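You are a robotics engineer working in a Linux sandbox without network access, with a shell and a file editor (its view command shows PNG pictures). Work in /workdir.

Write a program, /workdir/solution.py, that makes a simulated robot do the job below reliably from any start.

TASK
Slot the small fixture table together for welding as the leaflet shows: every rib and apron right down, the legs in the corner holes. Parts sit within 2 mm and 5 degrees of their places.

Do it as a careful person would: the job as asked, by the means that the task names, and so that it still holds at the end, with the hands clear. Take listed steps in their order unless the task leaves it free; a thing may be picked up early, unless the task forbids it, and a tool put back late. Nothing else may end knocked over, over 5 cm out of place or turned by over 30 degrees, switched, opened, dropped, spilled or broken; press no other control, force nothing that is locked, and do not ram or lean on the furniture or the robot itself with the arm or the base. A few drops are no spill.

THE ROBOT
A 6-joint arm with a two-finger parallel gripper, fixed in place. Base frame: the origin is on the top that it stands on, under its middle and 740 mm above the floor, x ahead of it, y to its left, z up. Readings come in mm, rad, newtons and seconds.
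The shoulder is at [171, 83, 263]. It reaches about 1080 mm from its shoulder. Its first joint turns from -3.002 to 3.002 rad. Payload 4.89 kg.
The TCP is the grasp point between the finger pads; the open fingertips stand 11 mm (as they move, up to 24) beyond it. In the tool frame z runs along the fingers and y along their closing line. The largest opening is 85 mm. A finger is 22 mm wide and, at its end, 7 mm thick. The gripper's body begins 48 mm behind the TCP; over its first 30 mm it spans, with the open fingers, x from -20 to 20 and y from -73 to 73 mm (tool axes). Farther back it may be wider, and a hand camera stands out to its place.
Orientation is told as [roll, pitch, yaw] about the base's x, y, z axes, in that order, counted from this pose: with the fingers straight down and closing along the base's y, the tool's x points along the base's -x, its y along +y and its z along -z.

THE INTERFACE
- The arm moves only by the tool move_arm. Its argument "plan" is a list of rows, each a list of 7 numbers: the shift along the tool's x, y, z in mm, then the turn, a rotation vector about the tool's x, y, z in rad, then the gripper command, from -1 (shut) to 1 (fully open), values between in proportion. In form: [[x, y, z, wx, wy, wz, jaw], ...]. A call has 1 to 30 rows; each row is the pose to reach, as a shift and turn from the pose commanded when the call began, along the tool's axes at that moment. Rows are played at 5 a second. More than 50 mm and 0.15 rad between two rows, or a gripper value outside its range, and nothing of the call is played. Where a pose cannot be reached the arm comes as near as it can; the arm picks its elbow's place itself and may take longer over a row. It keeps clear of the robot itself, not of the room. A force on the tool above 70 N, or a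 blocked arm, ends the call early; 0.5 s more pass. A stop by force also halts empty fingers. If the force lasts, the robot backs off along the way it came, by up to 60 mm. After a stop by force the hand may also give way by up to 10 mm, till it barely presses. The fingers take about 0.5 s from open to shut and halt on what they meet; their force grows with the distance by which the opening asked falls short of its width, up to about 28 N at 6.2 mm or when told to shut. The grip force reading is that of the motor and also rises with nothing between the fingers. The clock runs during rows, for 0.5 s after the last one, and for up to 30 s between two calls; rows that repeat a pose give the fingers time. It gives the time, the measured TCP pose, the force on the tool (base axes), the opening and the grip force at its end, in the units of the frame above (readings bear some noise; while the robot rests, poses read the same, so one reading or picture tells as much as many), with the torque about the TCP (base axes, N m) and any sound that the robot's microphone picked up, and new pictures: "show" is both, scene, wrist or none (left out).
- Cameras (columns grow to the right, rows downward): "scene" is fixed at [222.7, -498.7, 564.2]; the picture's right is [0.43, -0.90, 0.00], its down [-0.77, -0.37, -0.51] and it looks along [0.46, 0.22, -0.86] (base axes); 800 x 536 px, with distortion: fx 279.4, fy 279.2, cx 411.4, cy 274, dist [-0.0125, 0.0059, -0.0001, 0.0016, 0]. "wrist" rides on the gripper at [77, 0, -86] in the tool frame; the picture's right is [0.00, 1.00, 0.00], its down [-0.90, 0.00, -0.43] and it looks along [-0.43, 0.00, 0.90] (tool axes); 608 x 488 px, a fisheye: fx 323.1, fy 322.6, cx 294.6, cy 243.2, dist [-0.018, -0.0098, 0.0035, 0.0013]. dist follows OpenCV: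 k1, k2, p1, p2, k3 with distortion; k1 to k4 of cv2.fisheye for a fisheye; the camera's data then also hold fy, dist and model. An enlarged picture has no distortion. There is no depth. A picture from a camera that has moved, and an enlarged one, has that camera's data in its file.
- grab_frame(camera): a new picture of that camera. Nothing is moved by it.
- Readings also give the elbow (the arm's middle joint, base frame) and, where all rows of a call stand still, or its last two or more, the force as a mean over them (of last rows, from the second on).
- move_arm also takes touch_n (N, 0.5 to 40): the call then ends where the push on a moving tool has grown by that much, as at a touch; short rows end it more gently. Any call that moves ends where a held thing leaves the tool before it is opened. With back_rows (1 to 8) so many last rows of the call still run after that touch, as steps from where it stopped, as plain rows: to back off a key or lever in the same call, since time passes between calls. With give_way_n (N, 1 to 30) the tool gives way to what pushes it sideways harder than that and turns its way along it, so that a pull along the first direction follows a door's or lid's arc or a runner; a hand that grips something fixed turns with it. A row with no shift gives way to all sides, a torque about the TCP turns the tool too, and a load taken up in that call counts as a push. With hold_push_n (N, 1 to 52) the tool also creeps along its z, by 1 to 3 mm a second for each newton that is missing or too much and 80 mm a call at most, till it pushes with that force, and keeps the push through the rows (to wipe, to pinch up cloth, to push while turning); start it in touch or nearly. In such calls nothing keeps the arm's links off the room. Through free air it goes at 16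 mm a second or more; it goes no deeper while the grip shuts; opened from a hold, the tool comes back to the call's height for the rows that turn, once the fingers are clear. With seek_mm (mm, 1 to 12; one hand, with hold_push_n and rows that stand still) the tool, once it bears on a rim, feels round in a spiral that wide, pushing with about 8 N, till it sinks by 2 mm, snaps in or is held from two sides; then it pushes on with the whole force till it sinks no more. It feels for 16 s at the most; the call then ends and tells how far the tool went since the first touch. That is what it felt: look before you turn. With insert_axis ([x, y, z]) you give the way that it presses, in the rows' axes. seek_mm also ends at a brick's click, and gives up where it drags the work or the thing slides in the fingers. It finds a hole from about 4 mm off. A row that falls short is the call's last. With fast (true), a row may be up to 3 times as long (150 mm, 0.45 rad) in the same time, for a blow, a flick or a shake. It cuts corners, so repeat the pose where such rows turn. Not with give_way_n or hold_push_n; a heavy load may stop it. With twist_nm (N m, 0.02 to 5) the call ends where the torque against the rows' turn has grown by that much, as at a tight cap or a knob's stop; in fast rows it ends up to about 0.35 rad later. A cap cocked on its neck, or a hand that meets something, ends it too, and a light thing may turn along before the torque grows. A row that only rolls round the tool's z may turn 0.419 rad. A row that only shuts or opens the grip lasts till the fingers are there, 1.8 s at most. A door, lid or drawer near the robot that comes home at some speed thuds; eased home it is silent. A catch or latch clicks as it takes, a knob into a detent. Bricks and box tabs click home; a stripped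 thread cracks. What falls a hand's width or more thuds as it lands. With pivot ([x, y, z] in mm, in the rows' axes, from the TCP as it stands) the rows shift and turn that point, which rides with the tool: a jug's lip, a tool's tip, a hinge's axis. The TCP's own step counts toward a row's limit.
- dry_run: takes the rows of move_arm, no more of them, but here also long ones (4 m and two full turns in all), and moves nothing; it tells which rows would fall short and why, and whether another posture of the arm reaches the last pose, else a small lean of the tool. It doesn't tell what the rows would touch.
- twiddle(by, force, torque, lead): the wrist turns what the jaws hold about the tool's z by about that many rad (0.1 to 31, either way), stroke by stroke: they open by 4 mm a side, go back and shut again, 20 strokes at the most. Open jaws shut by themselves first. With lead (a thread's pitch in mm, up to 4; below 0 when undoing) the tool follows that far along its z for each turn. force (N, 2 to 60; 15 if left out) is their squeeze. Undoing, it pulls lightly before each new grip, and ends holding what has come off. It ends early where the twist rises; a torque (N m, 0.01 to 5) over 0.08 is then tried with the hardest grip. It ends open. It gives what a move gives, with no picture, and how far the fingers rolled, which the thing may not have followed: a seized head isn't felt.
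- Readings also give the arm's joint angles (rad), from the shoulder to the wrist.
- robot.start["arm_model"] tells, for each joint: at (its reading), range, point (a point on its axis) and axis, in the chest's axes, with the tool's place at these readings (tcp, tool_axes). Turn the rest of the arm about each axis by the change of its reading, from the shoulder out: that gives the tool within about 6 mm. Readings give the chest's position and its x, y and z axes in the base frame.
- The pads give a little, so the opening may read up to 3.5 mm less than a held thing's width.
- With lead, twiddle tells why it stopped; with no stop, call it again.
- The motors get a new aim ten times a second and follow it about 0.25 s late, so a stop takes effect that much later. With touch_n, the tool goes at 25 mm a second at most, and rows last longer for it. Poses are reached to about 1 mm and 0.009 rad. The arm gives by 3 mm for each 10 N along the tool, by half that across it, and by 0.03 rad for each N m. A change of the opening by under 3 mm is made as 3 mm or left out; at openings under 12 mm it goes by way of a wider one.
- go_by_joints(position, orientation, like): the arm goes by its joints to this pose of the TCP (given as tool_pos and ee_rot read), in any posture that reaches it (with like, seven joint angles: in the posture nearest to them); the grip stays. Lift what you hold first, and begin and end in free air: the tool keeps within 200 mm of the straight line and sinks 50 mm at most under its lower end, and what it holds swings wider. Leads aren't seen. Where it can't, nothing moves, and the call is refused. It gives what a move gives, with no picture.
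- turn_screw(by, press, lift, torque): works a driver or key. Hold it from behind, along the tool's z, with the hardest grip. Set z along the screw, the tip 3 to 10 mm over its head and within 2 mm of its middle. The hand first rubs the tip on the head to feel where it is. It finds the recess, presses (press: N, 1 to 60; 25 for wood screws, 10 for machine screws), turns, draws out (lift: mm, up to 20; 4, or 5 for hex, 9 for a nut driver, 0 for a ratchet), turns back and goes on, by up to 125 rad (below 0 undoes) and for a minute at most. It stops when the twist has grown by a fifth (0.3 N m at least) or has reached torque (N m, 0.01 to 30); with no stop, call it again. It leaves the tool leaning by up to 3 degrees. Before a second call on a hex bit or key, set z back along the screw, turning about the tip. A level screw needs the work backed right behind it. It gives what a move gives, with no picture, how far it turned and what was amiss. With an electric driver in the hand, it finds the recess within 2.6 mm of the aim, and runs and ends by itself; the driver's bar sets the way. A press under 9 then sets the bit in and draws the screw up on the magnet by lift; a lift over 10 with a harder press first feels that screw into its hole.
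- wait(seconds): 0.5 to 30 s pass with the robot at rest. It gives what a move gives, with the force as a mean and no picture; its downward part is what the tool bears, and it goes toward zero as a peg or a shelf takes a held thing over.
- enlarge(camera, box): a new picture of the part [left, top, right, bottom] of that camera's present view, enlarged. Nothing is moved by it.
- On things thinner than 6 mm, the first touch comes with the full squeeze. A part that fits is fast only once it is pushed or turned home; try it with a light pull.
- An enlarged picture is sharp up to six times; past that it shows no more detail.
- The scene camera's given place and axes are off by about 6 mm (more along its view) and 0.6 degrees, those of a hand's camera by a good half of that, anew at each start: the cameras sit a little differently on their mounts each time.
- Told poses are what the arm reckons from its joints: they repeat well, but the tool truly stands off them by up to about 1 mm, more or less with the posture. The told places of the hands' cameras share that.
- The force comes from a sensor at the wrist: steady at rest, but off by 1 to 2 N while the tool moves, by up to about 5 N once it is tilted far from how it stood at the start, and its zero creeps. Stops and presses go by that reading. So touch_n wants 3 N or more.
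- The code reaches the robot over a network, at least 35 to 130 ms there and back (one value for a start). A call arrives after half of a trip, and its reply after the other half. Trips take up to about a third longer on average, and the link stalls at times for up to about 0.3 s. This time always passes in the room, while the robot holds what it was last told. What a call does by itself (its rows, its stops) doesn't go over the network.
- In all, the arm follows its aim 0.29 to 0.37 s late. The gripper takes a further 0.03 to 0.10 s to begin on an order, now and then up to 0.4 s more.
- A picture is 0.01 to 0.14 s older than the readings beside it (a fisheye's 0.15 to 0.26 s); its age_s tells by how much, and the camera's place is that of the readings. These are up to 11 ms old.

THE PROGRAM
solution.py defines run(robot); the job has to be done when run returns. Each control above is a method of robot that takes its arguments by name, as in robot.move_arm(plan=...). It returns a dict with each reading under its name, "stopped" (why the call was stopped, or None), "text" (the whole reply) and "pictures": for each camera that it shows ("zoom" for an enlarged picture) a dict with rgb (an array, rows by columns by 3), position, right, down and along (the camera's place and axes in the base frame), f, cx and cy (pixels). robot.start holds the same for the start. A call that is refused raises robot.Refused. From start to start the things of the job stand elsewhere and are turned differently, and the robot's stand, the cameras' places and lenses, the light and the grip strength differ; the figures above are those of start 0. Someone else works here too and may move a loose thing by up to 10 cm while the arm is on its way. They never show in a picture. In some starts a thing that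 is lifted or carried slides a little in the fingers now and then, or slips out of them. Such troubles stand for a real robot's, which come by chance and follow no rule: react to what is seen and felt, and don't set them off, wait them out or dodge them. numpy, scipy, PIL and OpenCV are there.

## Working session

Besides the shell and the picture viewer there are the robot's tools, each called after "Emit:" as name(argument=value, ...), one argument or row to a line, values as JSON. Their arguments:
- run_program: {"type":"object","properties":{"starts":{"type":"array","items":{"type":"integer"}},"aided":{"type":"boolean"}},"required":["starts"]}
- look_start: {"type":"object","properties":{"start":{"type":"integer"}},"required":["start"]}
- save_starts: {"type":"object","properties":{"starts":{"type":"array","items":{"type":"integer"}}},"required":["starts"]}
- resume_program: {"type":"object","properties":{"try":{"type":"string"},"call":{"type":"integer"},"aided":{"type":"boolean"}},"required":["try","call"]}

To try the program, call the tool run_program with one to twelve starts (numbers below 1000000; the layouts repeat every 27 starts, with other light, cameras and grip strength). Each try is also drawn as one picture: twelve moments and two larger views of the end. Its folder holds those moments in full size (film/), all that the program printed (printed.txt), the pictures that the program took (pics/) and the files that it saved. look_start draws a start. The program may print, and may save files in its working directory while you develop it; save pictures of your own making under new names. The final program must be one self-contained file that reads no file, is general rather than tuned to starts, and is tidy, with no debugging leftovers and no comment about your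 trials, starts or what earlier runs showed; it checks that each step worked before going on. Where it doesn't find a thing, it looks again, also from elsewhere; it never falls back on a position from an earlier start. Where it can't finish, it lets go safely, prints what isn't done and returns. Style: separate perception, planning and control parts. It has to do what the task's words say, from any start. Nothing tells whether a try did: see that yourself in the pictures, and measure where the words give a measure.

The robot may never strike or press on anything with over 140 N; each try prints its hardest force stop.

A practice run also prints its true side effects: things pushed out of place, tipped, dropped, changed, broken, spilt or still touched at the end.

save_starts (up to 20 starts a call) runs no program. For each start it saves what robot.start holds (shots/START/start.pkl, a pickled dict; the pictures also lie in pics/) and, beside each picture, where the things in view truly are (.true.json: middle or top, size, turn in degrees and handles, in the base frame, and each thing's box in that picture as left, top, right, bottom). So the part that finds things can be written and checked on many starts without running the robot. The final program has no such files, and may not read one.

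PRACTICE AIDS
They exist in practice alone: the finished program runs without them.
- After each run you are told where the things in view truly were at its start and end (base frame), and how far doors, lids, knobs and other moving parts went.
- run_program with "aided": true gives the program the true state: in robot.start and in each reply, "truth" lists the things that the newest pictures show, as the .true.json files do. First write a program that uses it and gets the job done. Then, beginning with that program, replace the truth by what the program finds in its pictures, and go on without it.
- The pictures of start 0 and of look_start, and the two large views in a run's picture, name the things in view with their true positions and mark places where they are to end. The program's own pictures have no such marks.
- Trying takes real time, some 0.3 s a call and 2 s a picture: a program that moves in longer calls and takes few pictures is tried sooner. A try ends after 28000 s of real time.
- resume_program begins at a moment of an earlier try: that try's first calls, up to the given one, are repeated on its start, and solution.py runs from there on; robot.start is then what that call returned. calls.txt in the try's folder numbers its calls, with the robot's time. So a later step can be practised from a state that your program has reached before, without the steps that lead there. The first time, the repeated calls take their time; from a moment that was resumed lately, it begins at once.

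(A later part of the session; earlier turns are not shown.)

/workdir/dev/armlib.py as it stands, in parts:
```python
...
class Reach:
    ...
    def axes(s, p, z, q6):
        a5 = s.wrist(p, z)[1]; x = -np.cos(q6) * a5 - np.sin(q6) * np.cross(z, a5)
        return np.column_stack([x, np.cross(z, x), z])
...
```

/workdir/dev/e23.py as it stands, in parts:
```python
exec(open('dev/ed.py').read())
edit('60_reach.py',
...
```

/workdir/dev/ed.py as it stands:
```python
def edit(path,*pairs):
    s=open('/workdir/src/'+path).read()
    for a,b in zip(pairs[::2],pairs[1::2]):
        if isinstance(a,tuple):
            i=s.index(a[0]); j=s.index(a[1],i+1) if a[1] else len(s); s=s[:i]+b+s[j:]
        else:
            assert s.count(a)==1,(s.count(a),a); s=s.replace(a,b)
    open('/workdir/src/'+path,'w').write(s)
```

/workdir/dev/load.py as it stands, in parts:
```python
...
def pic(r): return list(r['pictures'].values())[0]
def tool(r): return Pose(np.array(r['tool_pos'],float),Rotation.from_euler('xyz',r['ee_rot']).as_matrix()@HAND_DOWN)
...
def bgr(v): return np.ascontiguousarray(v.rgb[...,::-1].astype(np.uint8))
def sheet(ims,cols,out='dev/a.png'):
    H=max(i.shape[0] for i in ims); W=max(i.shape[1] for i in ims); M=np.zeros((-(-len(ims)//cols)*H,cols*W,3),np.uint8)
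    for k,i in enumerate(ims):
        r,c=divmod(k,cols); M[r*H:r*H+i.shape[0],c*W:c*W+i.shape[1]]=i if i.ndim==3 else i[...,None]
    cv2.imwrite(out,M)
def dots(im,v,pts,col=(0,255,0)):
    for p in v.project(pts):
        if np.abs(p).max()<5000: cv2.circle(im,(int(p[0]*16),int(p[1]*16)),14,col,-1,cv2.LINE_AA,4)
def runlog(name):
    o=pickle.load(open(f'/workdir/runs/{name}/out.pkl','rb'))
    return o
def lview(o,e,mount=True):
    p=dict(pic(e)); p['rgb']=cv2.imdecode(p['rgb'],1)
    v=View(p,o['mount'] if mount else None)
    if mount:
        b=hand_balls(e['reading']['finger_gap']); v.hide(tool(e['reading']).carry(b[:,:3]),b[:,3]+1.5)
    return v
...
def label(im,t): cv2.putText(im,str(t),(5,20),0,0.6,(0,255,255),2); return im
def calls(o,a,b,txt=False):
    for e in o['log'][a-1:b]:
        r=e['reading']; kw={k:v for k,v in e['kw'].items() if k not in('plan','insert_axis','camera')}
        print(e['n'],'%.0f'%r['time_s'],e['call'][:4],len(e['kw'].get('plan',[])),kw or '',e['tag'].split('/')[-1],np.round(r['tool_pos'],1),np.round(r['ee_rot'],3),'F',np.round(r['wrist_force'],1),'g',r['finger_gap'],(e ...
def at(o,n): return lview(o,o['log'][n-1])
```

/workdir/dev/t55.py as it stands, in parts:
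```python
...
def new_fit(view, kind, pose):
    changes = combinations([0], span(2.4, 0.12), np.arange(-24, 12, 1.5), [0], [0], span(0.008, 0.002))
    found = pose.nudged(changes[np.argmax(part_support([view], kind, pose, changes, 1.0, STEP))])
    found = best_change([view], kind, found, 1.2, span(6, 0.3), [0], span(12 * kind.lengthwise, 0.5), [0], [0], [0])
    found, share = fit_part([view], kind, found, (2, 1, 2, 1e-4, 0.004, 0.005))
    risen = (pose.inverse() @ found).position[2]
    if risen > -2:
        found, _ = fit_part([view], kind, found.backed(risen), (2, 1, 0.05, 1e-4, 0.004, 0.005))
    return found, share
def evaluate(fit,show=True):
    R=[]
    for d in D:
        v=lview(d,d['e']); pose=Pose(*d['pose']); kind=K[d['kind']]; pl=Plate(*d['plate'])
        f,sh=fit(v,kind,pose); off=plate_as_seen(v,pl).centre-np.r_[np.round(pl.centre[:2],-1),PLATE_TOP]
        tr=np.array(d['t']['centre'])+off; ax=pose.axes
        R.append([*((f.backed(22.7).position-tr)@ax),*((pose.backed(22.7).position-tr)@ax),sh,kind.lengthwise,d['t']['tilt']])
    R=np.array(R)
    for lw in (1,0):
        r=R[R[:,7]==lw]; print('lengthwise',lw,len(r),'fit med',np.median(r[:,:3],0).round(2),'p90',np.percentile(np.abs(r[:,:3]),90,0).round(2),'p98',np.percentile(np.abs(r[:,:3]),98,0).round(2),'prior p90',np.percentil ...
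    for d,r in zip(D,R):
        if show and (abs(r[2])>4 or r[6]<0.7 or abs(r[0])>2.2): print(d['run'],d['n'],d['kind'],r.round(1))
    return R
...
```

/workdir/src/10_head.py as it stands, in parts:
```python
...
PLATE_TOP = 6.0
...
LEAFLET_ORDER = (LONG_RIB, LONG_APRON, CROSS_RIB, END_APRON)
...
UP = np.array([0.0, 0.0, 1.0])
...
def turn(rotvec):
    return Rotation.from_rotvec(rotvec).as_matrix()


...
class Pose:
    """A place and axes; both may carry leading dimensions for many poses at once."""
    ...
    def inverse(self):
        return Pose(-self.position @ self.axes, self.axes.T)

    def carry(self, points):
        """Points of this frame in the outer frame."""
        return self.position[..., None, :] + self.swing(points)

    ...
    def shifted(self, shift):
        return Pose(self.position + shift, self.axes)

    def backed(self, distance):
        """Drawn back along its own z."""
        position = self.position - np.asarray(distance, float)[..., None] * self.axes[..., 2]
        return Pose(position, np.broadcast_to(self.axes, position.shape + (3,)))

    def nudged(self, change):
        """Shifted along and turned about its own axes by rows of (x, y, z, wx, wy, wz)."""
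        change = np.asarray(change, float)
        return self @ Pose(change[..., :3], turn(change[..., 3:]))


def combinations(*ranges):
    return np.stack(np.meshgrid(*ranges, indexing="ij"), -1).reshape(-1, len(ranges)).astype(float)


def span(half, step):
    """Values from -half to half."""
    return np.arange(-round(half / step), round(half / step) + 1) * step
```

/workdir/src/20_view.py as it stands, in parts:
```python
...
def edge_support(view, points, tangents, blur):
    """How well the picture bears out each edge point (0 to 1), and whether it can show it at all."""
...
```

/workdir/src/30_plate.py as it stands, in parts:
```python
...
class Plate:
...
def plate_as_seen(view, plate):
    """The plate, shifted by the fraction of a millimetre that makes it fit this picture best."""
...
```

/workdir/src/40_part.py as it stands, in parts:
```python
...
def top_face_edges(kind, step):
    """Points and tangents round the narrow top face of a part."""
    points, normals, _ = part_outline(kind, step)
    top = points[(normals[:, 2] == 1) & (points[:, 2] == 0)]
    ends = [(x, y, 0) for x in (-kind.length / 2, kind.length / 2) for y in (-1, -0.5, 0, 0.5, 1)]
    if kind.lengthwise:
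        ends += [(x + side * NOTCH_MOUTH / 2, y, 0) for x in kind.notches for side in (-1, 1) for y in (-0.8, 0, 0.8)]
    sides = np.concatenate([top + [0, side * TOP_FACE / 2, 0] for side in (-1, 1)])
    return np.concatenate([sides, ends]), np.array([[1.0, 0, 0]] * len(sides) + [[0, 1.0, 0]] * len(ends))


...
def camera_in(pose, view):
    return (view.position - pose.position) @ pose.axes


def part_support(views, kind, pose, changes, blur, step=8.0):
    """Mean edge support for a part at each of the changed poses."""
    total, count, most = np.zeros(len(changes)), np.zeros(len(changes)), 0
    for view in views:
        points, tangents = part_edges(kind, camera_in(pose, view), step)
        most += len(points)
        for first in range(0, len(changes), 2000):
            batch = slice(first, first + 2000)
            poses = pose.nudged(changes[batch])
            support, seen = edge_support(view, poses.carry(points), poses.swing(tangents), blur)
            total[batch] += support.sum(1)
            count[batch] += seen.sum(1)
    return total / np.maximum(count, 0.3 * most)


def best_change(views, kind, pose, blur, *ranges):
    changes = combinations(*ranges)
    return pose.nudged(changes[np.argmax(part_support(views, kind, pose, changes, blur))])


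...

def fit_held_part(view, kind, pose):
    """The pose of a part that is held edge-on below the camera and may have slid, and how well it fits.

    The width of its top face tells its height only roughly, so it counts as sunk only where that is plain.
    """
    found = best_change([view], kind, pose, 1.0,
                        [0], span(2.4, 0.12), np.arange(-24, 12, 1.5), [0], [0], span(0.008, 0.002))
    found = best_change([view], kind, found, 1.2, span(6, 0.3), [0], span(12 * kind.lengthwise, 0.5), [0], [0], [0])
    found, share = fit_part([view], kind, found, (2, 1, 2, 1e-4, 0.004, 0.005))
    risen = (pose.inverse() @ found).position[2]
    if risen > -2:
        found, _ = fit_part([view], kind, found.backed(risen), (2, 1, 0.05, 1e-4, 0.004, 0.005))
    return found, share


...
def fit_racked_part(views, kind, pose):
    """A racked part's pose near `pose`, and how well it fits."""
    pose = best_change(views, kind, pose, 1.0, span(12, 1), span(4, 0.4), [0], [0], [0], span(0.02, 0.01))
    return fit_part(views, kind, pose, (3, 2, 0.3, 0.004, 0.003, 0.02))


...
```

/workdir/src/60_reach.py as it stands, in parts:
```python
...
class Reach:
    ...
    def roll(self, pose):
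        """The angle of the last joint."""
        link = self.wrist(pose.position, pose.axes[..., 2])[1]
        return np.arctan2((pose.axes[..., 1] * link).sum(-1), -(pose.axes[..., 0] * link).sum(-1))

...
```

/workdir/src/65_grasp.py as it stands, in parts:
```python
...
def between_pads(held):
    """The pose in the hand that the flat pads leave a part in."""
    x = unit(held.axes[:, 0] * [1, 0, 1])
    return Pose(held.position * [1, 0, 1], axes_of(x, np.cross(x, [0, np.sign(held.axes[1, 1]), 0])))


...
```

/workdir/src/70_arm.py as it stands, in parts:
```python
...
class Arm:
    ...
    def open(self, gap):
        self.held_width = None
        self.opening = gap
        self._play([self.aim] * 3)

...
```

```bash
cd /workdir; cat > dev/t54.py <<'EOF'
exec(open('dev/load.py').read())
K={k.name:k for k in LEAFLET_ORDER}
D=[]
for nm in sorted(glob.glob('runs/*')):
    if not os.path.exists(nm+'/out.pkl') or int(nm[5:8])<13: continue
    o=runlog(nm[5:])
    if not isinstance(o,dict): continue
    log=o['log']; Z=[i for i,e in enumerate(log) if e['call']=='enlarge']
    for z,i in zip(Z,Z[1:]):
        e=log[i]
        if not (e['tag'].endswith('slot_in') and log[z]['tag'].endswith('take_part') and e.get('truth')): continue
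        g=next(j for j in range(z,i) if log[j]['reading']['finger_gap']<6); hand=tool(log[g])
        t=min(log[z]['truth'],key=lambda t:np.linalg.norm(np.array(t['centre'])-hand.position))
        if t['name'] not in K: continue
        kind=K[t['name']]
        p,_=fit_racked_part([lview(o,log[z])],kind,Pose(np.array(t['centre'])+22.5*UP,turn(UP*np.radians(t['yaw']))))
        pose=tool(e['reading'])@between_pads(hand.inverse()@p)
        T=[t for t in e['truth'] if t['name']==kind.name]
        if not T: continue
        t=min(T,key=lambda t:np.linalg.norm(np.array(t['centre'])-pose.backed(22.5).position))
        if np.linalg.norm(np.array(t['centre'])-pose.backed(22.5).position)>30: continue
        pl=Plate(*o['plate']); v=lview(o,e); off=plate_as_seen(v,pl).centre-np.r_[np.round(pl.centre[:2],-1),PLATE_TOP]
        D.append(dict(run=nm[5:],n=e['n'],kind=kind.name,pose=(pose.position,pose.axes),t=t,e={'pictures':{'z':dict(pic(e))},'reading':e['reading']},mount=o['mount'],true=np.array(t['centre'])+off))
pickle.dump(D,open('dev/held.pkl','wb')); print(len(D))
EOF
python dev/t54.py
python - <<'EOF'
s=open('/workdir/dev/t55.py').read()
s=s.replace("; pl=Plate(*d['plate'])","").replace("; off=plate_as_seen(v,pl).centre-np.r_[np.round(pl.centre[:2],-1),PLATE_TOP]","").replace("tr=np.array(d['t']['centre'])+off","tr=d['true']")
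s=s.replace("""    for d,r in zip(D,R):
        if show and (abs(r[2])>4 or r[6]<0.7 or abs(r[0])>2.2): print(d['run'],d['n'],d['kind'],r.round(1))""",
"""    bad=[(d,r) for d,r in zip(D,R) if abs(r[2])>4 or r[6]<0.65 or abs(r[0])>2.2]; print('bad',len(bad),'slid',(R[:,5]>3).sum())
    for d,r in bad[:14]: print(d['run'],d['n'],d['kind'],r[:7].round(1))""")
open('/workdir/dev/t55.py','w').write(s)
EOF
time python dev/t55.py
```

```text
455
lengthwise 1 220 fit med [-0.09  0.22 -0.11] p90 [0.55 0.67 0.67] p98 [0.73 0.88 0.99] prior p90 [0.69 1.16 0.74]
lengthwise 0 235 fit med [-0.11 -0.03 -0.44] p90 [0.77 0.69 1.19] p98 [1.4  0.92 5.64] prior p90 [2.2  1.37 1.1 ]
bad 13 slid 23
013_start32 168 cross rib [ 0.6  0.2  5.4 -2.1  0.6  5.4  0.9]
017_start31 320 end apron [ 3.3  0.4 -0.4 -0.2  1.6 -0.4  1. ]
017_start40 329 cross rib [-3.5  0.   0.3 -8.3 -0.8  9.3  0.9]
019_start100 128 cross rib [-2.3  0.1  4.4 -2.5  0.6  4.4  0.9]
019_start107 149 cross rib [ 1.  -0.3 -9.1  1.6 -1.  -1.   0.9]
019_start107 219 end apron [-3.2 -0.2 -0.6  1.6 -1.4 -0.6  0.9]
019_start108 226 cross rib [ 0.  -0.4 -4.6 -0.9 -0.4 -0.9  0.8]
019_start110 144 cross rib [ 0.6  0.1 -8.   1.4  0.9 -0.1  0.8]
020_start119 132 cross rib [  1.4   0.2 -10.    2.3  -0.   -0.3   0.9]
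020_start119 152 cross rib [ 0.2 -1.  -6.1  0.9 -0.5 -1.1  0.7]
021_start124 234 end apron [-0.  -0.5  4.5 -1.2 -2.1  4.5  1. ]
032_start325 217 cross rib [  1.4   0.5 -21.5   1.4   0.   -1.1   0.6]
032_start325 423 end apron [ 0.5 -0.   5.4  1.5 -0.6  7.5  1. ]
lengthwise 1 220 fit med [-0.09  0.22 -0.11] p90 [0.55 0.67 0.67] p98 [0.73 0.88 0.99] prior p90 [0.69 1.16 0.74]
lengthwise 0 235 fit med [-0.1  -0.02 -0.4 ] p90 [0.77 0.68 1.08] p98 [1.99 0.86 3.94] prior p90 [2.2  1.37 1.1 ]
bad 9 slid 23
013_start32 168 cross rib [ 0.5  0.2  5.4 -2.1  0.6  5.4  0.9]
013_start33 188 end apron [-3.5  1.  -1.1 -0.8  0.2 -1.1  0.8]
017_start31 320 end apron [ 3.3  0.4 -0.4 -0.2  1.6 -0.4  1. ]
017_start40 329 cross rib [-2.7  0.   0.8 -8.3 -0.8  9.3  0.9]
018_start100 146 cross rib [ 2.4 -0.3 -1.  -0.2 -0.  -1.   0.8]
019_start100 128 cross rib [ 0.1  0.1  4.4 -2.5  0.6  4.4  0.9]
019_start100 149 cross rib [ 2.1  0.7  4.4 -0.5  0.7 13.1  0.8]
021_start124 234 end apron [-0.  -0.5  4.5 -1.2 -2.1  4.5  1. ]
032_start325 423 end apron [ 0.6  0.   7.5  1.5 -0.6  7.5  1. ]
real	4m15.614s
user	4m16.559s
sys	0m4.198s
```

```bash
cd /workdir; cat > dev/t56.py <<'EOF'
exec(open('dev/t55.py').read().split("if __name__")[0])
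STEP=2.0; ims=[]
for d in D:
    if (d['run'],d['n']) in [('013_start33',188),('017_start31',320),('017_start40',329),('018_start100',146),('019_start100',149),('019_start107',219),('032_start325',423),('013_start32',168)]:
        v=lview(d,d['e']); pose=Pose(*d['pose']); kind=K[d['kind']]; f,sh=new_fit(v,kind,pose)
        im=bgr(v); P,T=top_face_edges(kind,8.); tr=Pose(d['true']+22.7*pose.axes[:,2],pose.axes)
        dots(im,v,tr.carry(P),(0,255,0)); dots(im,v,f.carry(P),(0,0,255)); 
        ims.append(label(cv2.resize(im[130:400,260:350],None,fx=2.2,fy=2.2,interpolation=cv2.INTER_CUBIC),d['run'][4:]))
sheet(ims,8)
EOF
python dev/t56.py
```

```text
(no output)
```

View /workdir/dev/a.png

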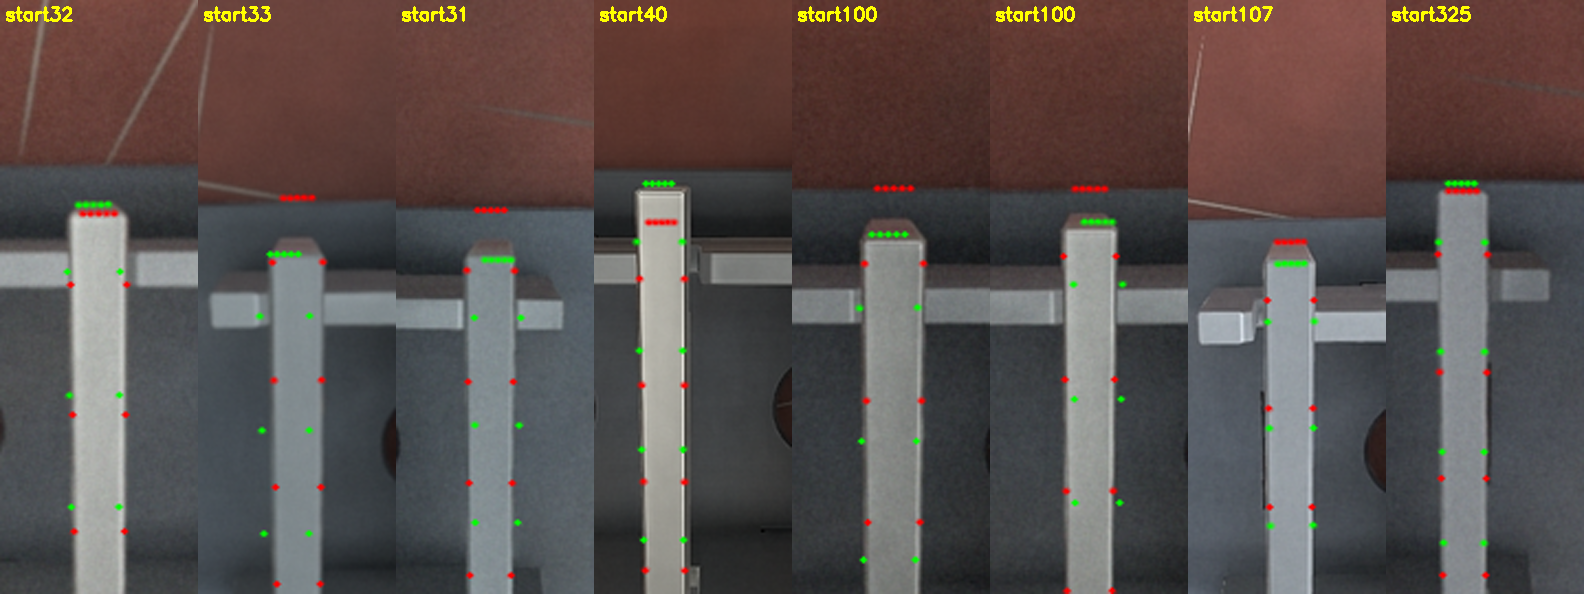

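```bash
cd /workdir; cat > dev/e24.py <<'EOF'
exec(open('dev/ed.py').read())
edit('40_part.py',
"def part_support(views, kind, pose, changes, blur, step=8.0):","def part_support(views, kind, pose, changes, blur, step=8.0):",
"""def best_change(views, kind, pose, blur, *ranges):
    changes = combinations(*ranges)
    return pose.nudged(changes[np.argmax(part_support(views, kind, pose, changes, blur))])""",
"""def best_change(views, kind, pose, blur, *ranges, step=8.0):
    changes = combinations(*ranges)
    return pose.nudged(changes[np.argmax(part_support(views, kind, pose, changes, blur, step))])""",
"""[0], [0], span(0.008, 0.002))
    found = best_change([view], kind, found, 1.2, span(6, 0.3), [0], span(12 * kind.lengthwise, 0.5), [0], [0], [0])
""","""[0], [0], span(0.008, 0.002), step=2.0)
    found = best_change([view], kind, found, 1.2,
                        span(12, 0.3), [0], span(12 * kind.lengthwise, 0.5), [0], [0], [0], step=1.0)
""")
EOF
python dev/e24.py; cat > dev/t57.py <<'EOF'
exec(open('dev/t55.py').read().split("if __name__")[0])
D=[d for d in D if K[d['kind']].lengthwise==int(sys.argv[1])]
import warnings; warnings.simplefilter('ignore')
R=[]
for d in D:
    v=lview(d,d['e']); pose=Pose(*d['pose']); kind=K[d['kind']]; f,sh=fit_held_part(v,kind,pose); tr=d['true']; ax=pose.axes
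    R.append([*((f.backed(22.7).position-tr)@ax),*((pose.backed(22.7).position-tr)@ax),sh])
r=np.array(R); print(len(r),'p90',np.percentile(np.abs(r[:,:3]),90,0).round(2),'p98',np.percentile(np.abs(r[:,:3]),98,0).round(2),'min share',np.sort(r[:,6])[:4].round(2))
for d,x in [(d,x) for d,x in zip(D,r) if abs(x[2])>4 or x[6]<0.65 or abs(x[0])>1.6][:12]: print(d['run'],d['n'],d['kind'],x.round(1))
EOF
export OMP_NUM_THREADS=1; python dev/t57.py 0 > dev/o0.txt & python dev/t57.py 1 > dev/o1.txt; wait; cat dev/o0.txt dev/o1.txt
```

```text
235 p90 [0.72 0.68 1.08] p98 [1.08 0.86 3.9 ] min share [0.74 0.76 0.78 0.8 ]
013_start32 168 cross rib [ 0.5  0.2  5.4 -2.1  0.6  5.4  0.9]
019_start100 128 cross rib [ 0.1  0.1  4.4 -2.5  0.6  4.4  0.9]
019_start100 149 cross rib [-0.3  0.7  4.2 -0.5  0.7 13.1  0.9]
019_start109 170 cross rib [-4.6 -0.3 -0.2 -0.7  0.7 -0.2  0.9]
021_start124 145 cross rib [-9.9  0.3 -0.8 -1.6 -1.3 -0.8  0.8]
021_start124 234 end apron [-0.  -0.5  4.5 -1.2 -2.1  4.5  1. ]
032_start325 423 end apron [ 0.6  0.   7.5  1.5 -0.6  7.5  1. ]
220 p90 [0.55 0.67 0.67] p98 [0.74 0.87 1.11] min share [0.65 0.69 0.72 0.73]
```

```bash
cd /workdir; cat > dev/t56.py <<'EOF'
exec(open('dev/t55.py').read().split("if __name__")[0])
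ims=[]
for d in D:
    if (d['run'],d['n']) in [('019_start109',170),('021_start124',145),('013_start33',188),('017_start31',320)]:
        v=lview(d,d['e']); pose=Pose(*d['pose']); kind=K[d['kind']]; f,sh=fit_held_part(v,kind,pose)
        im=bgr(v); P,T=top_face_edges(kind,8.); tr=Pose(d['true']+22.7*pose.axes[:,2],pose.axes)
        dots(im,v,tr.carry(P),(0,255,0)); dots(im,v,f.carry(P),(0,0,255)); 
        ims.append(label(cv2.resize(im[110:400,240:370],None,fx=2.2,fy=2.2,interpolation=cv2.INTER_CUBIC),d['run'][4:]))
        g=f.shifted(((tr.position-f.position)@f.axes[:,0])*f.axes[:,0]); ch=combinations(span(12,1),[0],[0],[0],[0],[0])
        print(np.sign(camera_in(g,v)[0]),(part_support([v],kind,g,ch,1.2,1.0)*100).round().astype(int))
sheet(ims,4)
EOF
python dev/t56.py
```

```text
-1.0 [54 55 56 57 57 58 59 60 62 63 64 66 68 65 65 65 65 66 64 63 62 60 59 57 56]
1.0 [62 64 65 67 68 69 69 69 69 69 69 69 72 69 67 68 66 64 63 62 61 60 60 59 58]
-1.0 [61 61 62 64 65 66 67 69 69 69 68 67 70 65 63 62 60 58 57 55 54 52 51 49 47]
-1.0 [60 61 64 64 65 66 65 67 65 65 63 62 65 60 58 56 55 53 52 50 49 47 46 44 43]
```

View /workdir/dev/a.png

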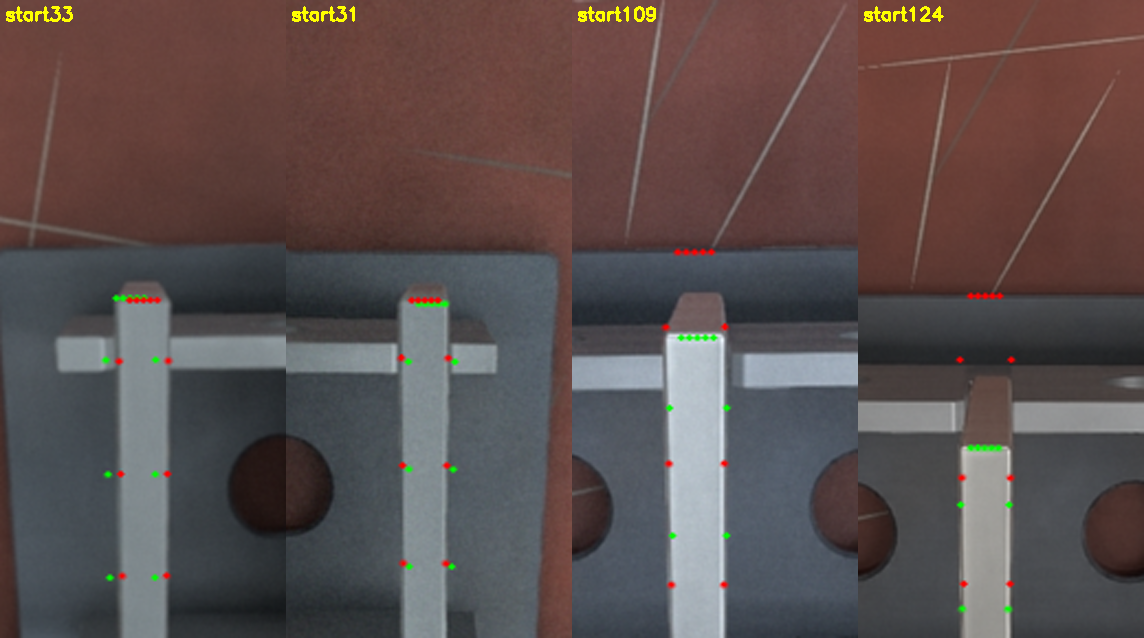

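```bash
cd /workdir; cat > dev/e25.py <<'EOF'
exec(open('dev/ed.py').read())
edit('40_part.py',
"""    found = best_change([view], kind, found, 1.2,
                        span(12, 0.3), [0], span(12 * kind.lengthwise, 0.5), [0], [0], [0], step=1.0)
""","""    if kind.lengthwise:
        found = best_change([view], kind, found, 1.2, span(12, 0.3), [0], span(12, 0.5), [0], [0], [0], step=4.0)
    else:
        found = slid_to_end(view, kind, found)
""",
"def fit_held_part(view, kind, pose):",
'''def slid_to_end(view, kind, pose):
    """A part seen edge-on, slid along itself till its end lies on the first step that crosses its top face."""
    outward = np.sign(camera_in(pose, view)[0])
    poses = pose.shifted(np.outer(outward * span(12, 0.3), pose.axes[:, 0]))
    end = combinations([outward * kind.length / 2], span(1, 0.5), [0])
    support = edge_support(view, poses.carry(end), pose.axes[:, 1], 1.2)[0].mean(1)
    first = np.argmax((support > 0.6 * support.max()) & (support >= np.roll(support, -1)))
    return Pose(poses.position[first], pose.axes)


def fit_held_part(view, kind, pose):''')
EOF
python dev/e25.py; export OMP_NUM_THREADS=1; python dev/t57.py 0 > dev/o0.txt & python dev/t57.py 1 > dev/o1.txt; wait; cat dev/o0.txt dev/o1.txt
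```

```text
235 p90 [0.69 0.68 1.08] p98 [0.99 0.86 3.9 ] min share [0.74 0.78 0.8  0.81]
013_start32 168 cross rib [ 0.5  0.2  5.4 -2.1  0.6  5.4  0.9]
019_start100 128 cross rib [ 0.1  0.1  4.4 -2.5  0.6  4.4  0.9]
019_start100 149 cross rib [-0.3  0.7  4.2 -0.5  0.7 13.1  0.9]
021_start124 234 end apron [-0.  -0.5  4.5 -1.2 -2.1  4.5  1. ]
032_start325 423 end apron [ 0.6  0.   7.5  1.5 -0.6  7.5  1. ]
220 p90 [0.55 0.67 0.67] p98 [0.74 0.88 0.99] min share [0.71 0.72 0.72 0.73]
```

```bash
cd /workdir; cat src/*.py dev/main.py > solution.py
```

```text
(no output)
```

Emit:
run_program(
  starts=[340,341,342,343,344,346,347,350],
  aided=true,
)

```text
start 340: the program ran to its end; ended at 881 s after 344 calls; force stops 0; side effects: none; picture: runs/033_start340/film.png
truly, at the start (base frame, mm): long rib middle [354.0, -710.0, 27.0], turned 90.0 degrees; long apron middle [318.0, -710.0, 27.0], turned 90.0 degrees; long apron middle [282.0, -710.0, 27.0], turned 90.0 degrees; long rib middle [246.0, -710.0, 27.0], turned 90.0 degrees; cross rib middle [330.0, -182.0, 27.0], turned 180.0 degrees; end apron middle [330.0, -146.0, 27.0], turned 180.0 degrees; cross rib middle [330.0, -110.0, 27.0], turned 180.0 degrees; cross rib middle [330.0, -74.0, 27.0], turned 180.0 degrees; end apron middle [330.0, -38.0, 27.0], turned 180.0 degrees; table leg middle [413.0, -872.0, 41.0], turned -170.0 degrees; table leg middle [440.0, -735.0, 46.0], turned 90.0 degrees; table leg middle [508.0, -684.0, 41.0], turned -158.0 degrees; table leg middle [475.0, -510.0, 41.0], turned 47.0 degrees; fixture table leaflet middle [82.0, -501.0, 133.0], turned 96.0 degrees
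truly, at the end (base frame, mm): long rib middle [355.0, -400.0, 23.0], turned 90.0 degrees; long apron middle [405.0, -400.0, 23.0], turned 90.0 degrees; long apron middle [255.0, -400.0, 23.0], turned 90.0 degrees; long rib middle [305.0, -400.0, 23.0], turned 90.0 degrees; cross rib middle [330.0, -350.0, 23.0], turned 0.0 degrees; end apron middle [330.0, -300.0, 23.0], turned 0.0 degrees; cross rib middle [330.0, -450.0, 23.0], turned 0.0 degrees; cross rib middle [330.0, -400.0, 23.0], turned 0.0 degrees; end apron middle [330.0, -500.0, 23.0], turned -180.0 degrees; table leg middle [380.0, -475.0, 41.0], turned -163.0 degrees; table leg middle [280.0, -475.0, 41.0], turned 86.0 degrees; table leg middle [380.0, -325.0, 41.0], turned -151.0 degrees; table leg middle [280.0, -325.0, 41.0], turned 32.0 degrees; fixture table leaflet middle [82.0, -501.0, 133.0], turned 96.0 degrees
The table is slotted together.

start 341: the program ran to its end; ended at 991 s after 388 calls; force stops 0; side effects: none; picture: runs/033_start341/film.png
truly, at the start (base frame, mm): long rib middle [354.0, -710.0, 27.0], turned 90.0 degrees; long apron middle [318.0, -710.0, 27.0], turned 90.0 degrees; long apron middle [282.0, -710.0, 27.0], turned 90.0 degrees; long rib middle [246.0, -710.0, 27.0], turned 90.0 degrees; cross rib middle [330.0, -182.0, 27.0], turned 180.0 degrees; end apron middle [330.0, -146.0, 27.0], turned 180.0 degrees; cross rib middle [330.0, -110.0, 27.0], turned 180.0 degrees; cross rib middle [330.0, -74.0, 27.0], turned 180.0 degrees; end apron middle [330.0, -38.0, 27.0], turned 180.0 degrees; table leg middle [460.0, -846.0, 41.0], turned 110.0 degrees; table leg middle [505.0, -778.0, 41.0], turned -116.0 degrees; table leg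 middle [480.0, -575.0, 41.0], turned -176.0 degrees; table leg middle [384.0, -622.0, 41.0], turned -179.0 degrees; fixture table leaflet middle [4.0, -473.0, 133.0], turned 94.0 degrees
truly, at the end (base frame, mm): long rib middle [355.0, -400.0, 23.0], turned 90.0 degrees; long apron middle [405.0, -400.0, 23.0], turned 90.0 degrees; long apron middle [255.0, -400.0, 23.0], turned 90.0 degrees; long rib middle [305.0, -400.0, 23.0], turned 90.0 degrees; cross rib middle [330.0, -350.0, 23.0], turned 0.0 degrees; end apron middle [330.0, -300.0, 23.0], turned 0.0 degrees; cross rib middle [330.0, -450.0, 23.0], turned 0.0 degrees; cross rib middle [330.0, -400.0, 23.0], turned 0.0 degrees; end apron middle [330.0, -500.0, 23.0], turned 180.0 degrees; table leg middle [380.0, -475.0, 41.0], turned 123.0 degrees; table leg middle [280.0, -475.0, 41.0], turned -132.0 degrees; table leg middle [380.0, -325.0, 41.0], turned -168.0 degrees; table leg middle [280.0, -325.0, 41.0], turned -179.0 degrees; fixture table leaflet middle [4.0, -473.0, 133.0], turned 94.0 degrees
Setback: the held thing slipped in or out of the fingers.
The table is slotted together.

start 342: the program ran to its end; ended at 1306 s after 517 calls; force stops 0; side effects: none; picture: runs/033_start342/film.png
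truly, at the start (base frame, mm): long rib middle [354.0, -810.0, 27.0], turned 90.0 degrees; long apron middle [318.0, -810.0, 27.0], turned 90.0 degrees; long apron middle [282.0, -810.0, 27.0], turned 90.0 degrees; long rib middle [246.0, -810.0, 27.0], turned 90.0 degrees; cross rib middle [330.0, -282.0, 27.0], turned -180.0 degrees; end apron middle [330.0, -246.0, 27.0], turned -180.0 degrees; cross rib middle [330.0, -210.0, 27.0], turned -180.0 degrees; cross rib middle [330.0, -174.0, 27.0], turned -180.0 degrees; end apron middle [330.0, -138.0, 27.0], turned -180.0 degrees; table leg middle [500.0, -863.0, 12.0], turned -92.0 degrees; table leg middle [389.0, -795.0, 41.0], turned 174.0 degrees; table leg middle [488.0, -660.0, 41.0], turned 28.0 degrees; table leg middle [461.0, -567.0, 41.0], turned 78.0 degrees; fixture table leaflet middle [-12.0, -489.0, 133.0], turned 101.0 degrees
truly, at the end (base frame, mm): long rib middle [355.0, -500.0, 23.0], turned 90.0 degrees; long apron middle [405.0, -500.0, 23.0], turned 90.0 degrees; long apron middle [255.0, -500.0, 23.0], turned 90.0 degrees; long rib middle [305.0, -500.0, 23.0], turned 90.0 degrees; cross rib middle [330.0, -550.0, 23.0], turned 180.0 degrees; end apron middle [330.0, -400.0, 23.0], turned 180.0 degrees; cross rib middle [330.0, -450.0, 23.0], turned 0.0 degrees; cross rib middle [330.0, -500.0, 23.0], turned 0.0 degrees; end apron middle [330.0, -600.0, 23.0], turned 0.0 degrees; table leg middle [380.0, -575.0, 41.0], turned -159.0 degrees; table leg middle [280.0, -575.0, 41.0], turned 87.0 degrees; table leg middle [380.0, -425.0, 41.0], turned 28.0 degrees; table leg middle [280.0, -425.0, 41.0], turned 55.0 degrees; fixture table leaflet middle [-12.0, -489.0, 133.0], turned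 101.0 degrees
Setback: the held thing slipped in or out of the fingers.
Setback: the fingers did not close on the thing.
The table is slotted together.

start 343: the program ran to its end; ended at 834 s after 329 calls; force stops 0; side effects: none; picture: runs/033_start343/film.png
truly, at the start (base frame, mm): long rib middle [304.0, -860.0, 27.0], turned 90.0 degrees; long apron middle [268.0, -860.0, 27.0], turned 90.0 degrees; long apron middle [232.0, -860.0, 27.0], turned 90.0 degrees; long rib middle [196.0, -860.0, 27.0], turned 90.0 degrees; cross rib middle [280.0, -332.0, 27.0], turned -180.0 degrees; end apron middle [280.0, -296.0, 27.0], turned -180.0 degrees; cross rib middle [280.0, -260.0, 27.0], turned -180.0 degrees; cross rib middle [280.0, -224.0, 27.0], turned -180.0 degrees; end apron middle [280.0, -188.0, 27.0], turned -180.0 degrees; table leg middle [480.0, -830.0, 41.0], turned 171.0 degrees; table leg middle [464.0, -770.0, 41.0], turned 97.0 degrees; table leg middle [390.0, -835.0, 46.0], turned 90.0 degrees; table leg middle [433.0, -702.0, 41.0], turned 96.0 degrees; fixture table leaflet middle [-43.0, -572.0, 133.0], turned 74.0 degrees
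truly, at the end (base frame, mm): long rib middle [305.0, -550.0, 23.0], turned 90.0 degrees; long apron middle [355.0, -550.0, 23.0], turned 90.0 degrees; long apron middle [205.0, -550.0, 23.0], turned 90.0 degrees; long rib middle [255.0, -550.0, 23.0], turned 90.0 degrees; cross rib middle [280.0, -500.0, 23.0], turned 180.0 degrees; end apron middle [280.0, -450.0, 23.0], turned -180.0 degrees; cross rib middle [280.0, -600.0, 23.0], turned -180.0 degrees; cross rib middle [280.0, -550.0, 23.0], turned 0.0 degrees; end apron middle [280.0, -650.0, 23.0], turned 0.0 degrees; table leg middle [330.0, -625.0, 41.0], turned 170.0 degrees; table leg middle [330.0, -475.0, 41.0], turned 92.0 degrees; table leg middle [230.0, -625.0, 41.0], turned 79.0 degrees; table leg middle [230.0, -475.0, 41.0], turned 89.0 degrees; fixture table leaflet middle [-43.0, -572.0, 133.0], turned 74.0 degrees
The table is slotted together.

start 344: the program ran to its end; ended at 1187 s after 465 calls; force stops 0; side effects: none; picture: runs/033_start344/film.png
truly, at the start (base frame, mm): long rib middle [354.0, -710.0, 27.0], turned 90.0 degrees; long apron middle [318.0, -710.0, 27.0], turned 90.0 degrees; long apron middle [282.0, -710.0, 27.0], turned 90.0 degrees; long rib middle [246.0, -710.0, 27.0], turned 90.0 degrees; cross rib middle [330.0, -182.0, 27.0], turned 180.0 degrees; end apron middle [330.0, -146.0, 27.0], turned 180.0 degrees; cross rib middle [330.0, -110.0, 27.0], turned 180.0 degrees; cross rib middle [330.0, -74.0, 27.0], turned 180.0 degrees; end apron middle [330.0, -38.0, 27.0], turned 180.0 degrees; table leg middle [365.0, -882.0, 41.0], turned -12.0 degrees; table leg middle [510.0, -777.0, 41.0], turned -22.0 degrees; table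 leg middle [471.0, -693.0, 41.0], turned 164.0 degrees; table leg middle [461.0, -553.0, 41.0], turned 127.0 degrees
truly, at the end (base frame, mm): long rib middle [355.0, -400.0, 23.0], turned 90.0 degrees; long apron middle [405.0, -400.0, 23.0], turned 90.0 degrees; long apron middle [255.0, -400.0, 23.0], turned 90.0 degrees; long rib middle [305.0, -400.0, 23.0], turned 90.0 degrees; cross rib middle [330.0, -350.0, 23.0], turned -180.0 degrees; end apron middle [330.0, -500.0, 23.0], turned 0.0 degrees; cross rib middle [330.0, -450.0, 23.0], turned 0.0 degrees; cross rib middle [330.0, -400.0, 23.0], turned 0.0 degrees; end apron middle [330.0, -300.0, 23.0], turned 180.0 degrees; table leg middle [280.0, -475.0, 41.0], turned -12.0 degrees; table leg middle [380.0, -325.0, 41.0], turned -15.0 degrees; table leg middle [380.0, -475.0, 41.0], turned -30.0 degrees; table leg middle [280.0, -325.0, 41.0], turned 119.0 degrees; fixture table leaflet middle [95.0, -444.0, 133.0], turned 95.0 degrees
Setback: the held thing slipped in or out of the fingers.
Setback: the held thing slipped in or out of the fingers.
The table is slotted together.

start 346: the program ran to its end; ended at 846 s after 325 calls; force stops 1, the hardest at 70 N; side effects: none; picture: runs/033_start346/film.png
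truly, at the start (base frame, mm): long rib middle [304.0, -810.0, 27.0], turned 90.0 degrees; long apron middle [268.0, -810.0, 27.0], turned 90.0 degrees; long apron middle [232.0, -810.0, 27.0], turned 90.0 degrees; long rib middle [196.0, -810.0, 27.0], turned 90.0 degrees; cross rib middle [280.0, -282.0, 27.0], turned -180.0 degrees; end apron middle [280.0, -246.0, 27.0], turned -180.0 degrees; cross rib middle [280.0, -210.0, 27.0], turned -180.0 degrees; cross rib middle [280.0, -174.0, 27.0], turned -180.0 degrees; end apron middle [280.0, -138.0, 27.0], turned -180.0 degrees; table leg middle [477.0, -897.0, 41.0], turned 178.0 degrees; table leg middle [390.0, -835.0, 46.0], turned 90.0 degrees; table leg middle [448.0, -851.0, 41.0], turned 148.0 degrees; table leg middle [402.0, -637.0, 41.0], turned 11.0 degrees; fixture table leaflet middle [-24.0, -607.0, 133.0], turned 87.0 degrees
truly, at the end (base frame, mm): long rib middle [305.0, -500.0, 23.0], turned 90.0 degrees; long apron middle [355.0, -500.0, 23.0], turned 90.0 degrees; long apron middle [205.0, -500.0, 23.0], turned 90.0 degrees; long rib middle [255.0, -500.0, 23.0], turned 90.0 degrees; cross rib middle [280.0, -450.0, 23.0], turned -180.0 degrees; end apron middle [280.0, -400.0, 23.0], turned 180.0 degrees; cross rib middle [280.0, -550.0, 23.0], turned 0.0 degrees; cross rib middle [280.0, -500.0, 23.0], turned 180.0 degrees; end apron middle [281.0, -600.0, 23.0], turned 0.0 degrees; table leg middle [330.0, -575.0, 41.0], turned 178.0 degrees; table leg middle [330.0, -425.0, 41.0], turned 52.0 degrees; table leg middle [230.0, -575.0, 41.0], turned 133.0 degrees; table leg middle [230.0, -425.0, 41.0], turned -1.0 degrees; fixture table leaflet middle [-24.0, -607.0, 133.0],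 turned 87.0 degrees
The table is slotted together.

start 347: the program ran to its end; ended at 1474 s after 545 calls; force stops 0; side effects: none; picture: runs/033_start347/film.png
truly, at the start (base frame, mm): long rib middle [354.0, -810.0, 27.0], turned 90.0 degrees; long apron middle [318.0, -810.0, 27.0], turned 90.0 degrees; long apron middle [282.0, -810.0, 27.0], turned 90.0 degrees; long rib middle [246.0, -810.0, 27.0], turned 90.0 degrees; cross rib middle [330.0, -282.0, 27.0], turned -180.0 degrees; end apron middle [330.0, -246.0, 27.0], turned -180.0 degrees; cross rib middle [330.0, -210.0, 27.0], turned -180.0 degrees; cross rib middle [330.0, -174.0, 27.0], turned -180.0 degrees; end apron middle [330.0, -138.0, 27.0], turned -180.0 degrees; table leg middle [472.0, -954.0, 41.0], turned -172.0 degrees; table leg middle [476.0, -837.0, 41.0], turned -34.0 degrees; table leg middle [479.0, -658.0, 41.0], turned 101.0 degrees; table leg middle [477.0, -728.0, 41.0], turned 145.0 degrees; fixture table leaflet middle [5.0, -527.0, 133.0], turned 108.0 degrees
truly, at the end (base frame, mm): long rib middle [355.0, -500.0, 23.0], turned 90.0 degrees; long apron middle [405.0, -500.0, 23.0], turned 90.0 degrees; long apron middle [255.0, -500.0, 23.0], turned 90.0 degrees; long rib middle [305.0, -500.0, 23.0], turned 90.0 degrees; cross rib middle [330.0, -550.0, 23.0], turned 180.0 degrees; end apron middle [330.0, -400.0, 23.0], turned 180.0 degrees; cross rib middle [330.0, -450.0, 23.0], turned 0.0 degrees; cross rib middle [330.0, -500.0, 23.0], turned 0.0 degrees; end apron middle [330.0, -600.0, 23.0], turned 0.0 degrees; table leg middle [280.0, -575.0, 41.0], turned 173.0 degrees; table leg middle [380.0, -575.0, 41.0], turned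 -60.0 degrees; table leg middle [280.0, -425.0, 41.0], turned 86.0 degrees; table leg middle [380.0, -425.0, 41.0], turned 145.0 degrees; fixture table leaflet middle [5.0, -527.0, 133.0], turned 108.0 degrees
Setback: the held thing slipped in or out of the fingers.
Setback: the held thing slipped in or out of the fingers.
The table is slotted together.

start 350: the program ran to its end; ended at 1106 s after 427 calls; force stops 0; side effects: none; picture: runs/033_start350/film.png
truly, at the start (base frame, mm): long rib middle [304.0, -860.0, 27.0], turned 90.0 degrees; long apron middle [268.0, -860.0, 27.0], turned 90.0 degrees; long apron middle [232.0, -860.0, 27.0], turned 90.0 degrees; long rib middle [196.0, -860.0, 27.0], turned 90.0 degrees; cross rib middle [280.0, -332.0, 27.0], turned 180.0 degrees; end apron middle [280.0, -296.0, 27.0], turned 180.0 degrees; cross rib middle [280.0, -260.0, 27.0], turned 180.0 degrees; cross rib middle [280.0, -224.0, 27.0], turned 180.0 degrees; end apron middle [280.0, -188.0, 27.0], turned 180.0 degrees; table leg middle [422.0, -942.0, 41.0], turned 29.0 degrees; table leg middle [450.0, -861.0, 41.0], turned 158.0 degrees; table leg middle [454.0, -812.0, 41.0], turned -152.0 degrees; table leg middle [349.0, -695.0, 41.0], turned 106.0 degrees; fixture table leaflet middle [-19.0, -589.0, 133.0], turned 92.0 degrees
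truly, at the end (base frame, mm): long rib middle [305.0, -550.0, 23.0], turned 90.0 degrees; long apron middle [355.0, -550.0, 23.0], turned 90.0 degrees; long apron middle [205.0, -550.0, 23.0], turned 90.0 degrees; long rib middle [255.0, -550.0, 23.0], turned 90.0 degrees; cross rib middle [280.0, -500.0, 23.0], turned 180.0 degrees; end apron middle [280.0, -450.0, 23.0], turned 180.0 degrees; cross rib middle [280.0, -600.0, 23.0], turned 180.0 degrees; cross rib middle [280.0, -550.0, 23.0], turned 0.0 degrees; end apron middle [280.0, -650.0, 23.0], turned 0.0 degrees; table leg middle [330.0, -625.0, 41.0], turned 29.0 degrees; table leg middle [230.0, -625.0, 41.0], turned 146.0 degrees; table leg middle [330.0, -475.0, 41.0], turned -136.0 degrees; table leg middle [230.0, -475.0, 41.0], turned 107.0 degrees; fixture table leaflet middle [-19.0, -589.0, 133.0], turned 92.0 degrees
Setback: the held thing slipped in or out of the fingers.
The table is slotted together.
```

```bash
cd /workdir; grep -E "SETBACK|STOP" runs/033_*/trace.txt | sed 's/runs.033_start//; s/.trace.txt//; s/; the commanded.*//' | cut -c1-170; cat > dev/t58.py <<'EOF'
exec(open('dev/load.py').read())
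o=runlog('033_start346')
for e in o['log']:
    if e.get('stopped') and ('70' in e['stopped'] or 'above' in e['stopped'] or np.linalg.norm(e['wrist_force'])>25): print(e['n'],e['tag'],e['stopped']); calls(o,e['n']-4,e['n']+3)
EOF
python dev/t58.py | cut -c1-200 | head -30
```

```text
341: 117   301 STOP advance_part/seat_part/slot_in stopped in row 6: the held thing left the tool
341: 117   301 SETBACK the held thing slipped in or out of the fingers [ 278.8 -674.6   79.7]
342: 193   475 STOP advance_part/seat_part/slot_in stopped in row 13: the held thing left the tool
342: 193   475 SETBACK the held thing slipped in or out of the fingers [ 329.1 -408.6  110.3]
342: 262   672 SETBACK the fingers did not close on the thing [ 578.1 -186.2    0.6]
344: 217   561 STOP advance_part/seat_part/slot_in stopped in row 15: the held thing left the tool
344: 217   561 SETBACK the held thing slipped in or out of the fingers [ 333.3 -267.7  115.6]
344: 352   922 STOP advance_leg/set_leg/bring_leg stopped in row 7: the held thing left the tool
344: 352   922 SETBACK the held thing slipped in or out of the fingers [ 440.  -569.3  104.9]
346: 219   597 STOP advance_part/seat_part/take_part stopped in row 4: the force on the tool passed its limit at 70 N (the readings are from after the stop)
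347: 167   440 STOP advance_part/seat_part/slot_in stopped in row 12: the held thing left the tool
347: 167   440 SETBACK the held thing slipped in or out of the fingers [ 329.6 -396.   108.9]
347: 427  1180 STOP advance_leg/set_leg/bring_leg stopped in row 6: the held thing left the tool
347: 427  1180 SETBACK the held thing slipped in or out of the fingers [ 418.  -754.8  109.5]
350: 128   319 STOP advance_part/seat_part/slot_in stopped in row 13: the held thing left the tool
350: 128   319 SETBACK the held thing slipped in or out of the fingers [ 212.7 -627.4   79.8]
219 advance_part/seat_part/take_part stopped in row 4: the force on the tool passed its limit at 70 N (the readings are from after the stop); the commanded pose is now the measured one
215 585 enla 0 {'box': [175, 0, 415, 320]} take_part [ 272.8 -246.9  131.5] [-0.003 -0.079  0.   ] F [0.6 0.2 0.8] g 17.1   
216 586 move 2  reach_for [ 272.8 -247.   131.5] [-0.003 -0.079  0.   ] F [0.6 0.2 0.7] g 17.1   
217 593 move 30 {'touch_n': 5} reach_for [ 278.8 -246.6   58.4] [-0.001 -0.079  0.   ] F [ 0.3 -0.1  0.7] g 17.1   
218 595 move 6 {'touch_n': 5} reach_for [ 278.8 -246.7   51.9] [-0.001 -0.079  0.   ] F [ 0.4 -0.4  0.8] g 17.1   
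219 597 move 4  take_part [ 278.6 -246.2   52.9] [-0.003 -0.079  0.   ] F [ 0.6 -0.6  1.2] g 3.9 stopped in row 4: the force on the tool passed its  
220 600 move 12 {'touch_n': 20} take_part [ 278.9 -246.8   77.1] [-0.003 -0.079  0.   ] F [-0.1 -0.3 -1.3] g 3.9   
221 603 move 11  slot_in [ 279.2 -400.8  113.2] [-0.001 -0.079 -0.002] F [ 0.3  0.5 -1.5] g 3.9   
222 603 enla 0 {'box': [175, 0, 415, 320]} slot_in [ 279.2 -400.8  113.2] [-0.001 -0.079 -0.002] F [ 0.3  0.5 -1.5] g 3.9   
```

```bash
cd /workdir; grep -E "passed its limit" runs/*/trace.txt | sed 's/runs.//; s/.trace.txt//; s/(the readings.*//; s/the force on the tool passed its limit//' | cut -c1-170 | tail -20; cat > dev/t58.py <<'EOF'
exec(open('dev/load.py').read())
o=runlog('033_start346')
print(o['log'][218]['text'][:900]); print(o['log'][218]['kw']); print([t for t in o['log'][218]['truth'] if 'apron' in t['name'] and t['centre'][1]>-300])
print(np.round(o['log'][217]['joint angles'],2), o['plate'])
cv2.imwrite('dev/a.png',bgr(at(o,215)))
EOF
python dev/t58.py
```

```text
033_start346: 219   597 STOP advance_part/seat_part/take_part stopped in row 4:  at 70 N 
time_s: 597.0
tool_pos: [278.6, -246.2, 52.9]
ee_rot: [-0.003, -0.079, 0.0]
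wrist_force: [0.6, -0.6, 1.2]
mean force: [0.31, 1.48, 4.8]
torque: [0.07, 0.06, 0.0]
finger_gap: 3.9
finger_force: 39.6
joint angles: [-1.325, 0.246, 0.0, 2.681, 2.95, 1.496, -1.323]
elbow: [91.9, -99.0, 675.0]
joints allow a turn about the tool's z of: [4.363, -1.745]
chest position: [-0.1, 0.1, 263.0]
chest axes: [[1.0, 0.0, 0.0], [0.0, 1.0, 0.0], [0.0, 0.0, 1.0]]
stops so far: 1, the hardest at 70 N
stopped in row 4: the force on the tool passed its limit at 70 N (the readings are from after the stop); the commanded pose is now the measured one
{'plan': [[0.0, 0.0, 0.0, 0.0, 0.0, 0.0, -1.0], [0.0, 0.0, 0.0, 0.0, 0.0, 0.0, -1.0], [0.0, 0.0, 0.0, 0.0, 0.0, 0.0, -1.0], [0.0, 0.0, 0.0, 0.0, 0.0, 0.0, -1.0]]}
[{'name': 'end apron', 'centre': [280.0, -246.0, 27.0], 'size': [170.0, 4.0, 46.0], 'yaw': -180.0, 'tilt': 0, 'foot_top_z': [5.0, 50.0]}]
[-1.32  0.25  0.    2.68  2.96  1.5  -1.32] (array([ 280.6312, -500.6886,    6.    ]), np.float64(1.5704864481403236))
```

View /workdir/dev/a.png

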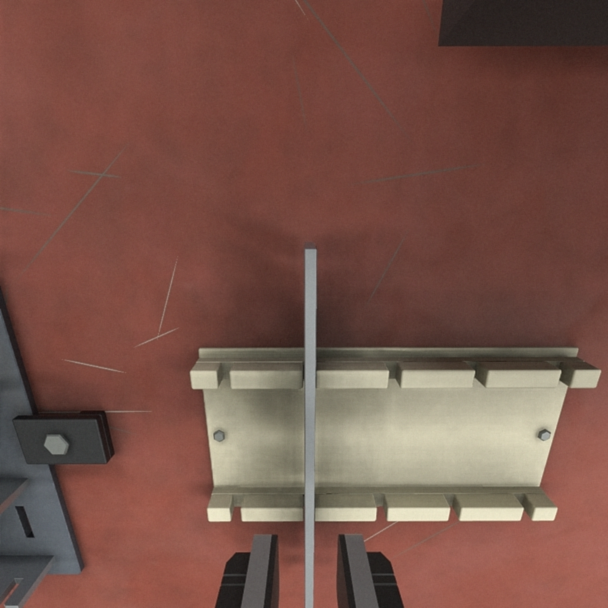

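```bash
cd /workdir; cat src/*.py > solution.py; python dev/lint.py; grep -nEi "trial|debug|truth|todo|open\(['\"]|pickle|imwrite|earlier run|start [0-9]" solution.py | head; grep -n "print(" solution.py; cp solution.py dev/solution_034.py
```

```text
unused ['run']
long [] 2606
2261:            print(f"Setback: {setback}.")
2599:        print("Not done: " + ", ".join(missing) + "." if missing else "The table is slotted together.")
```

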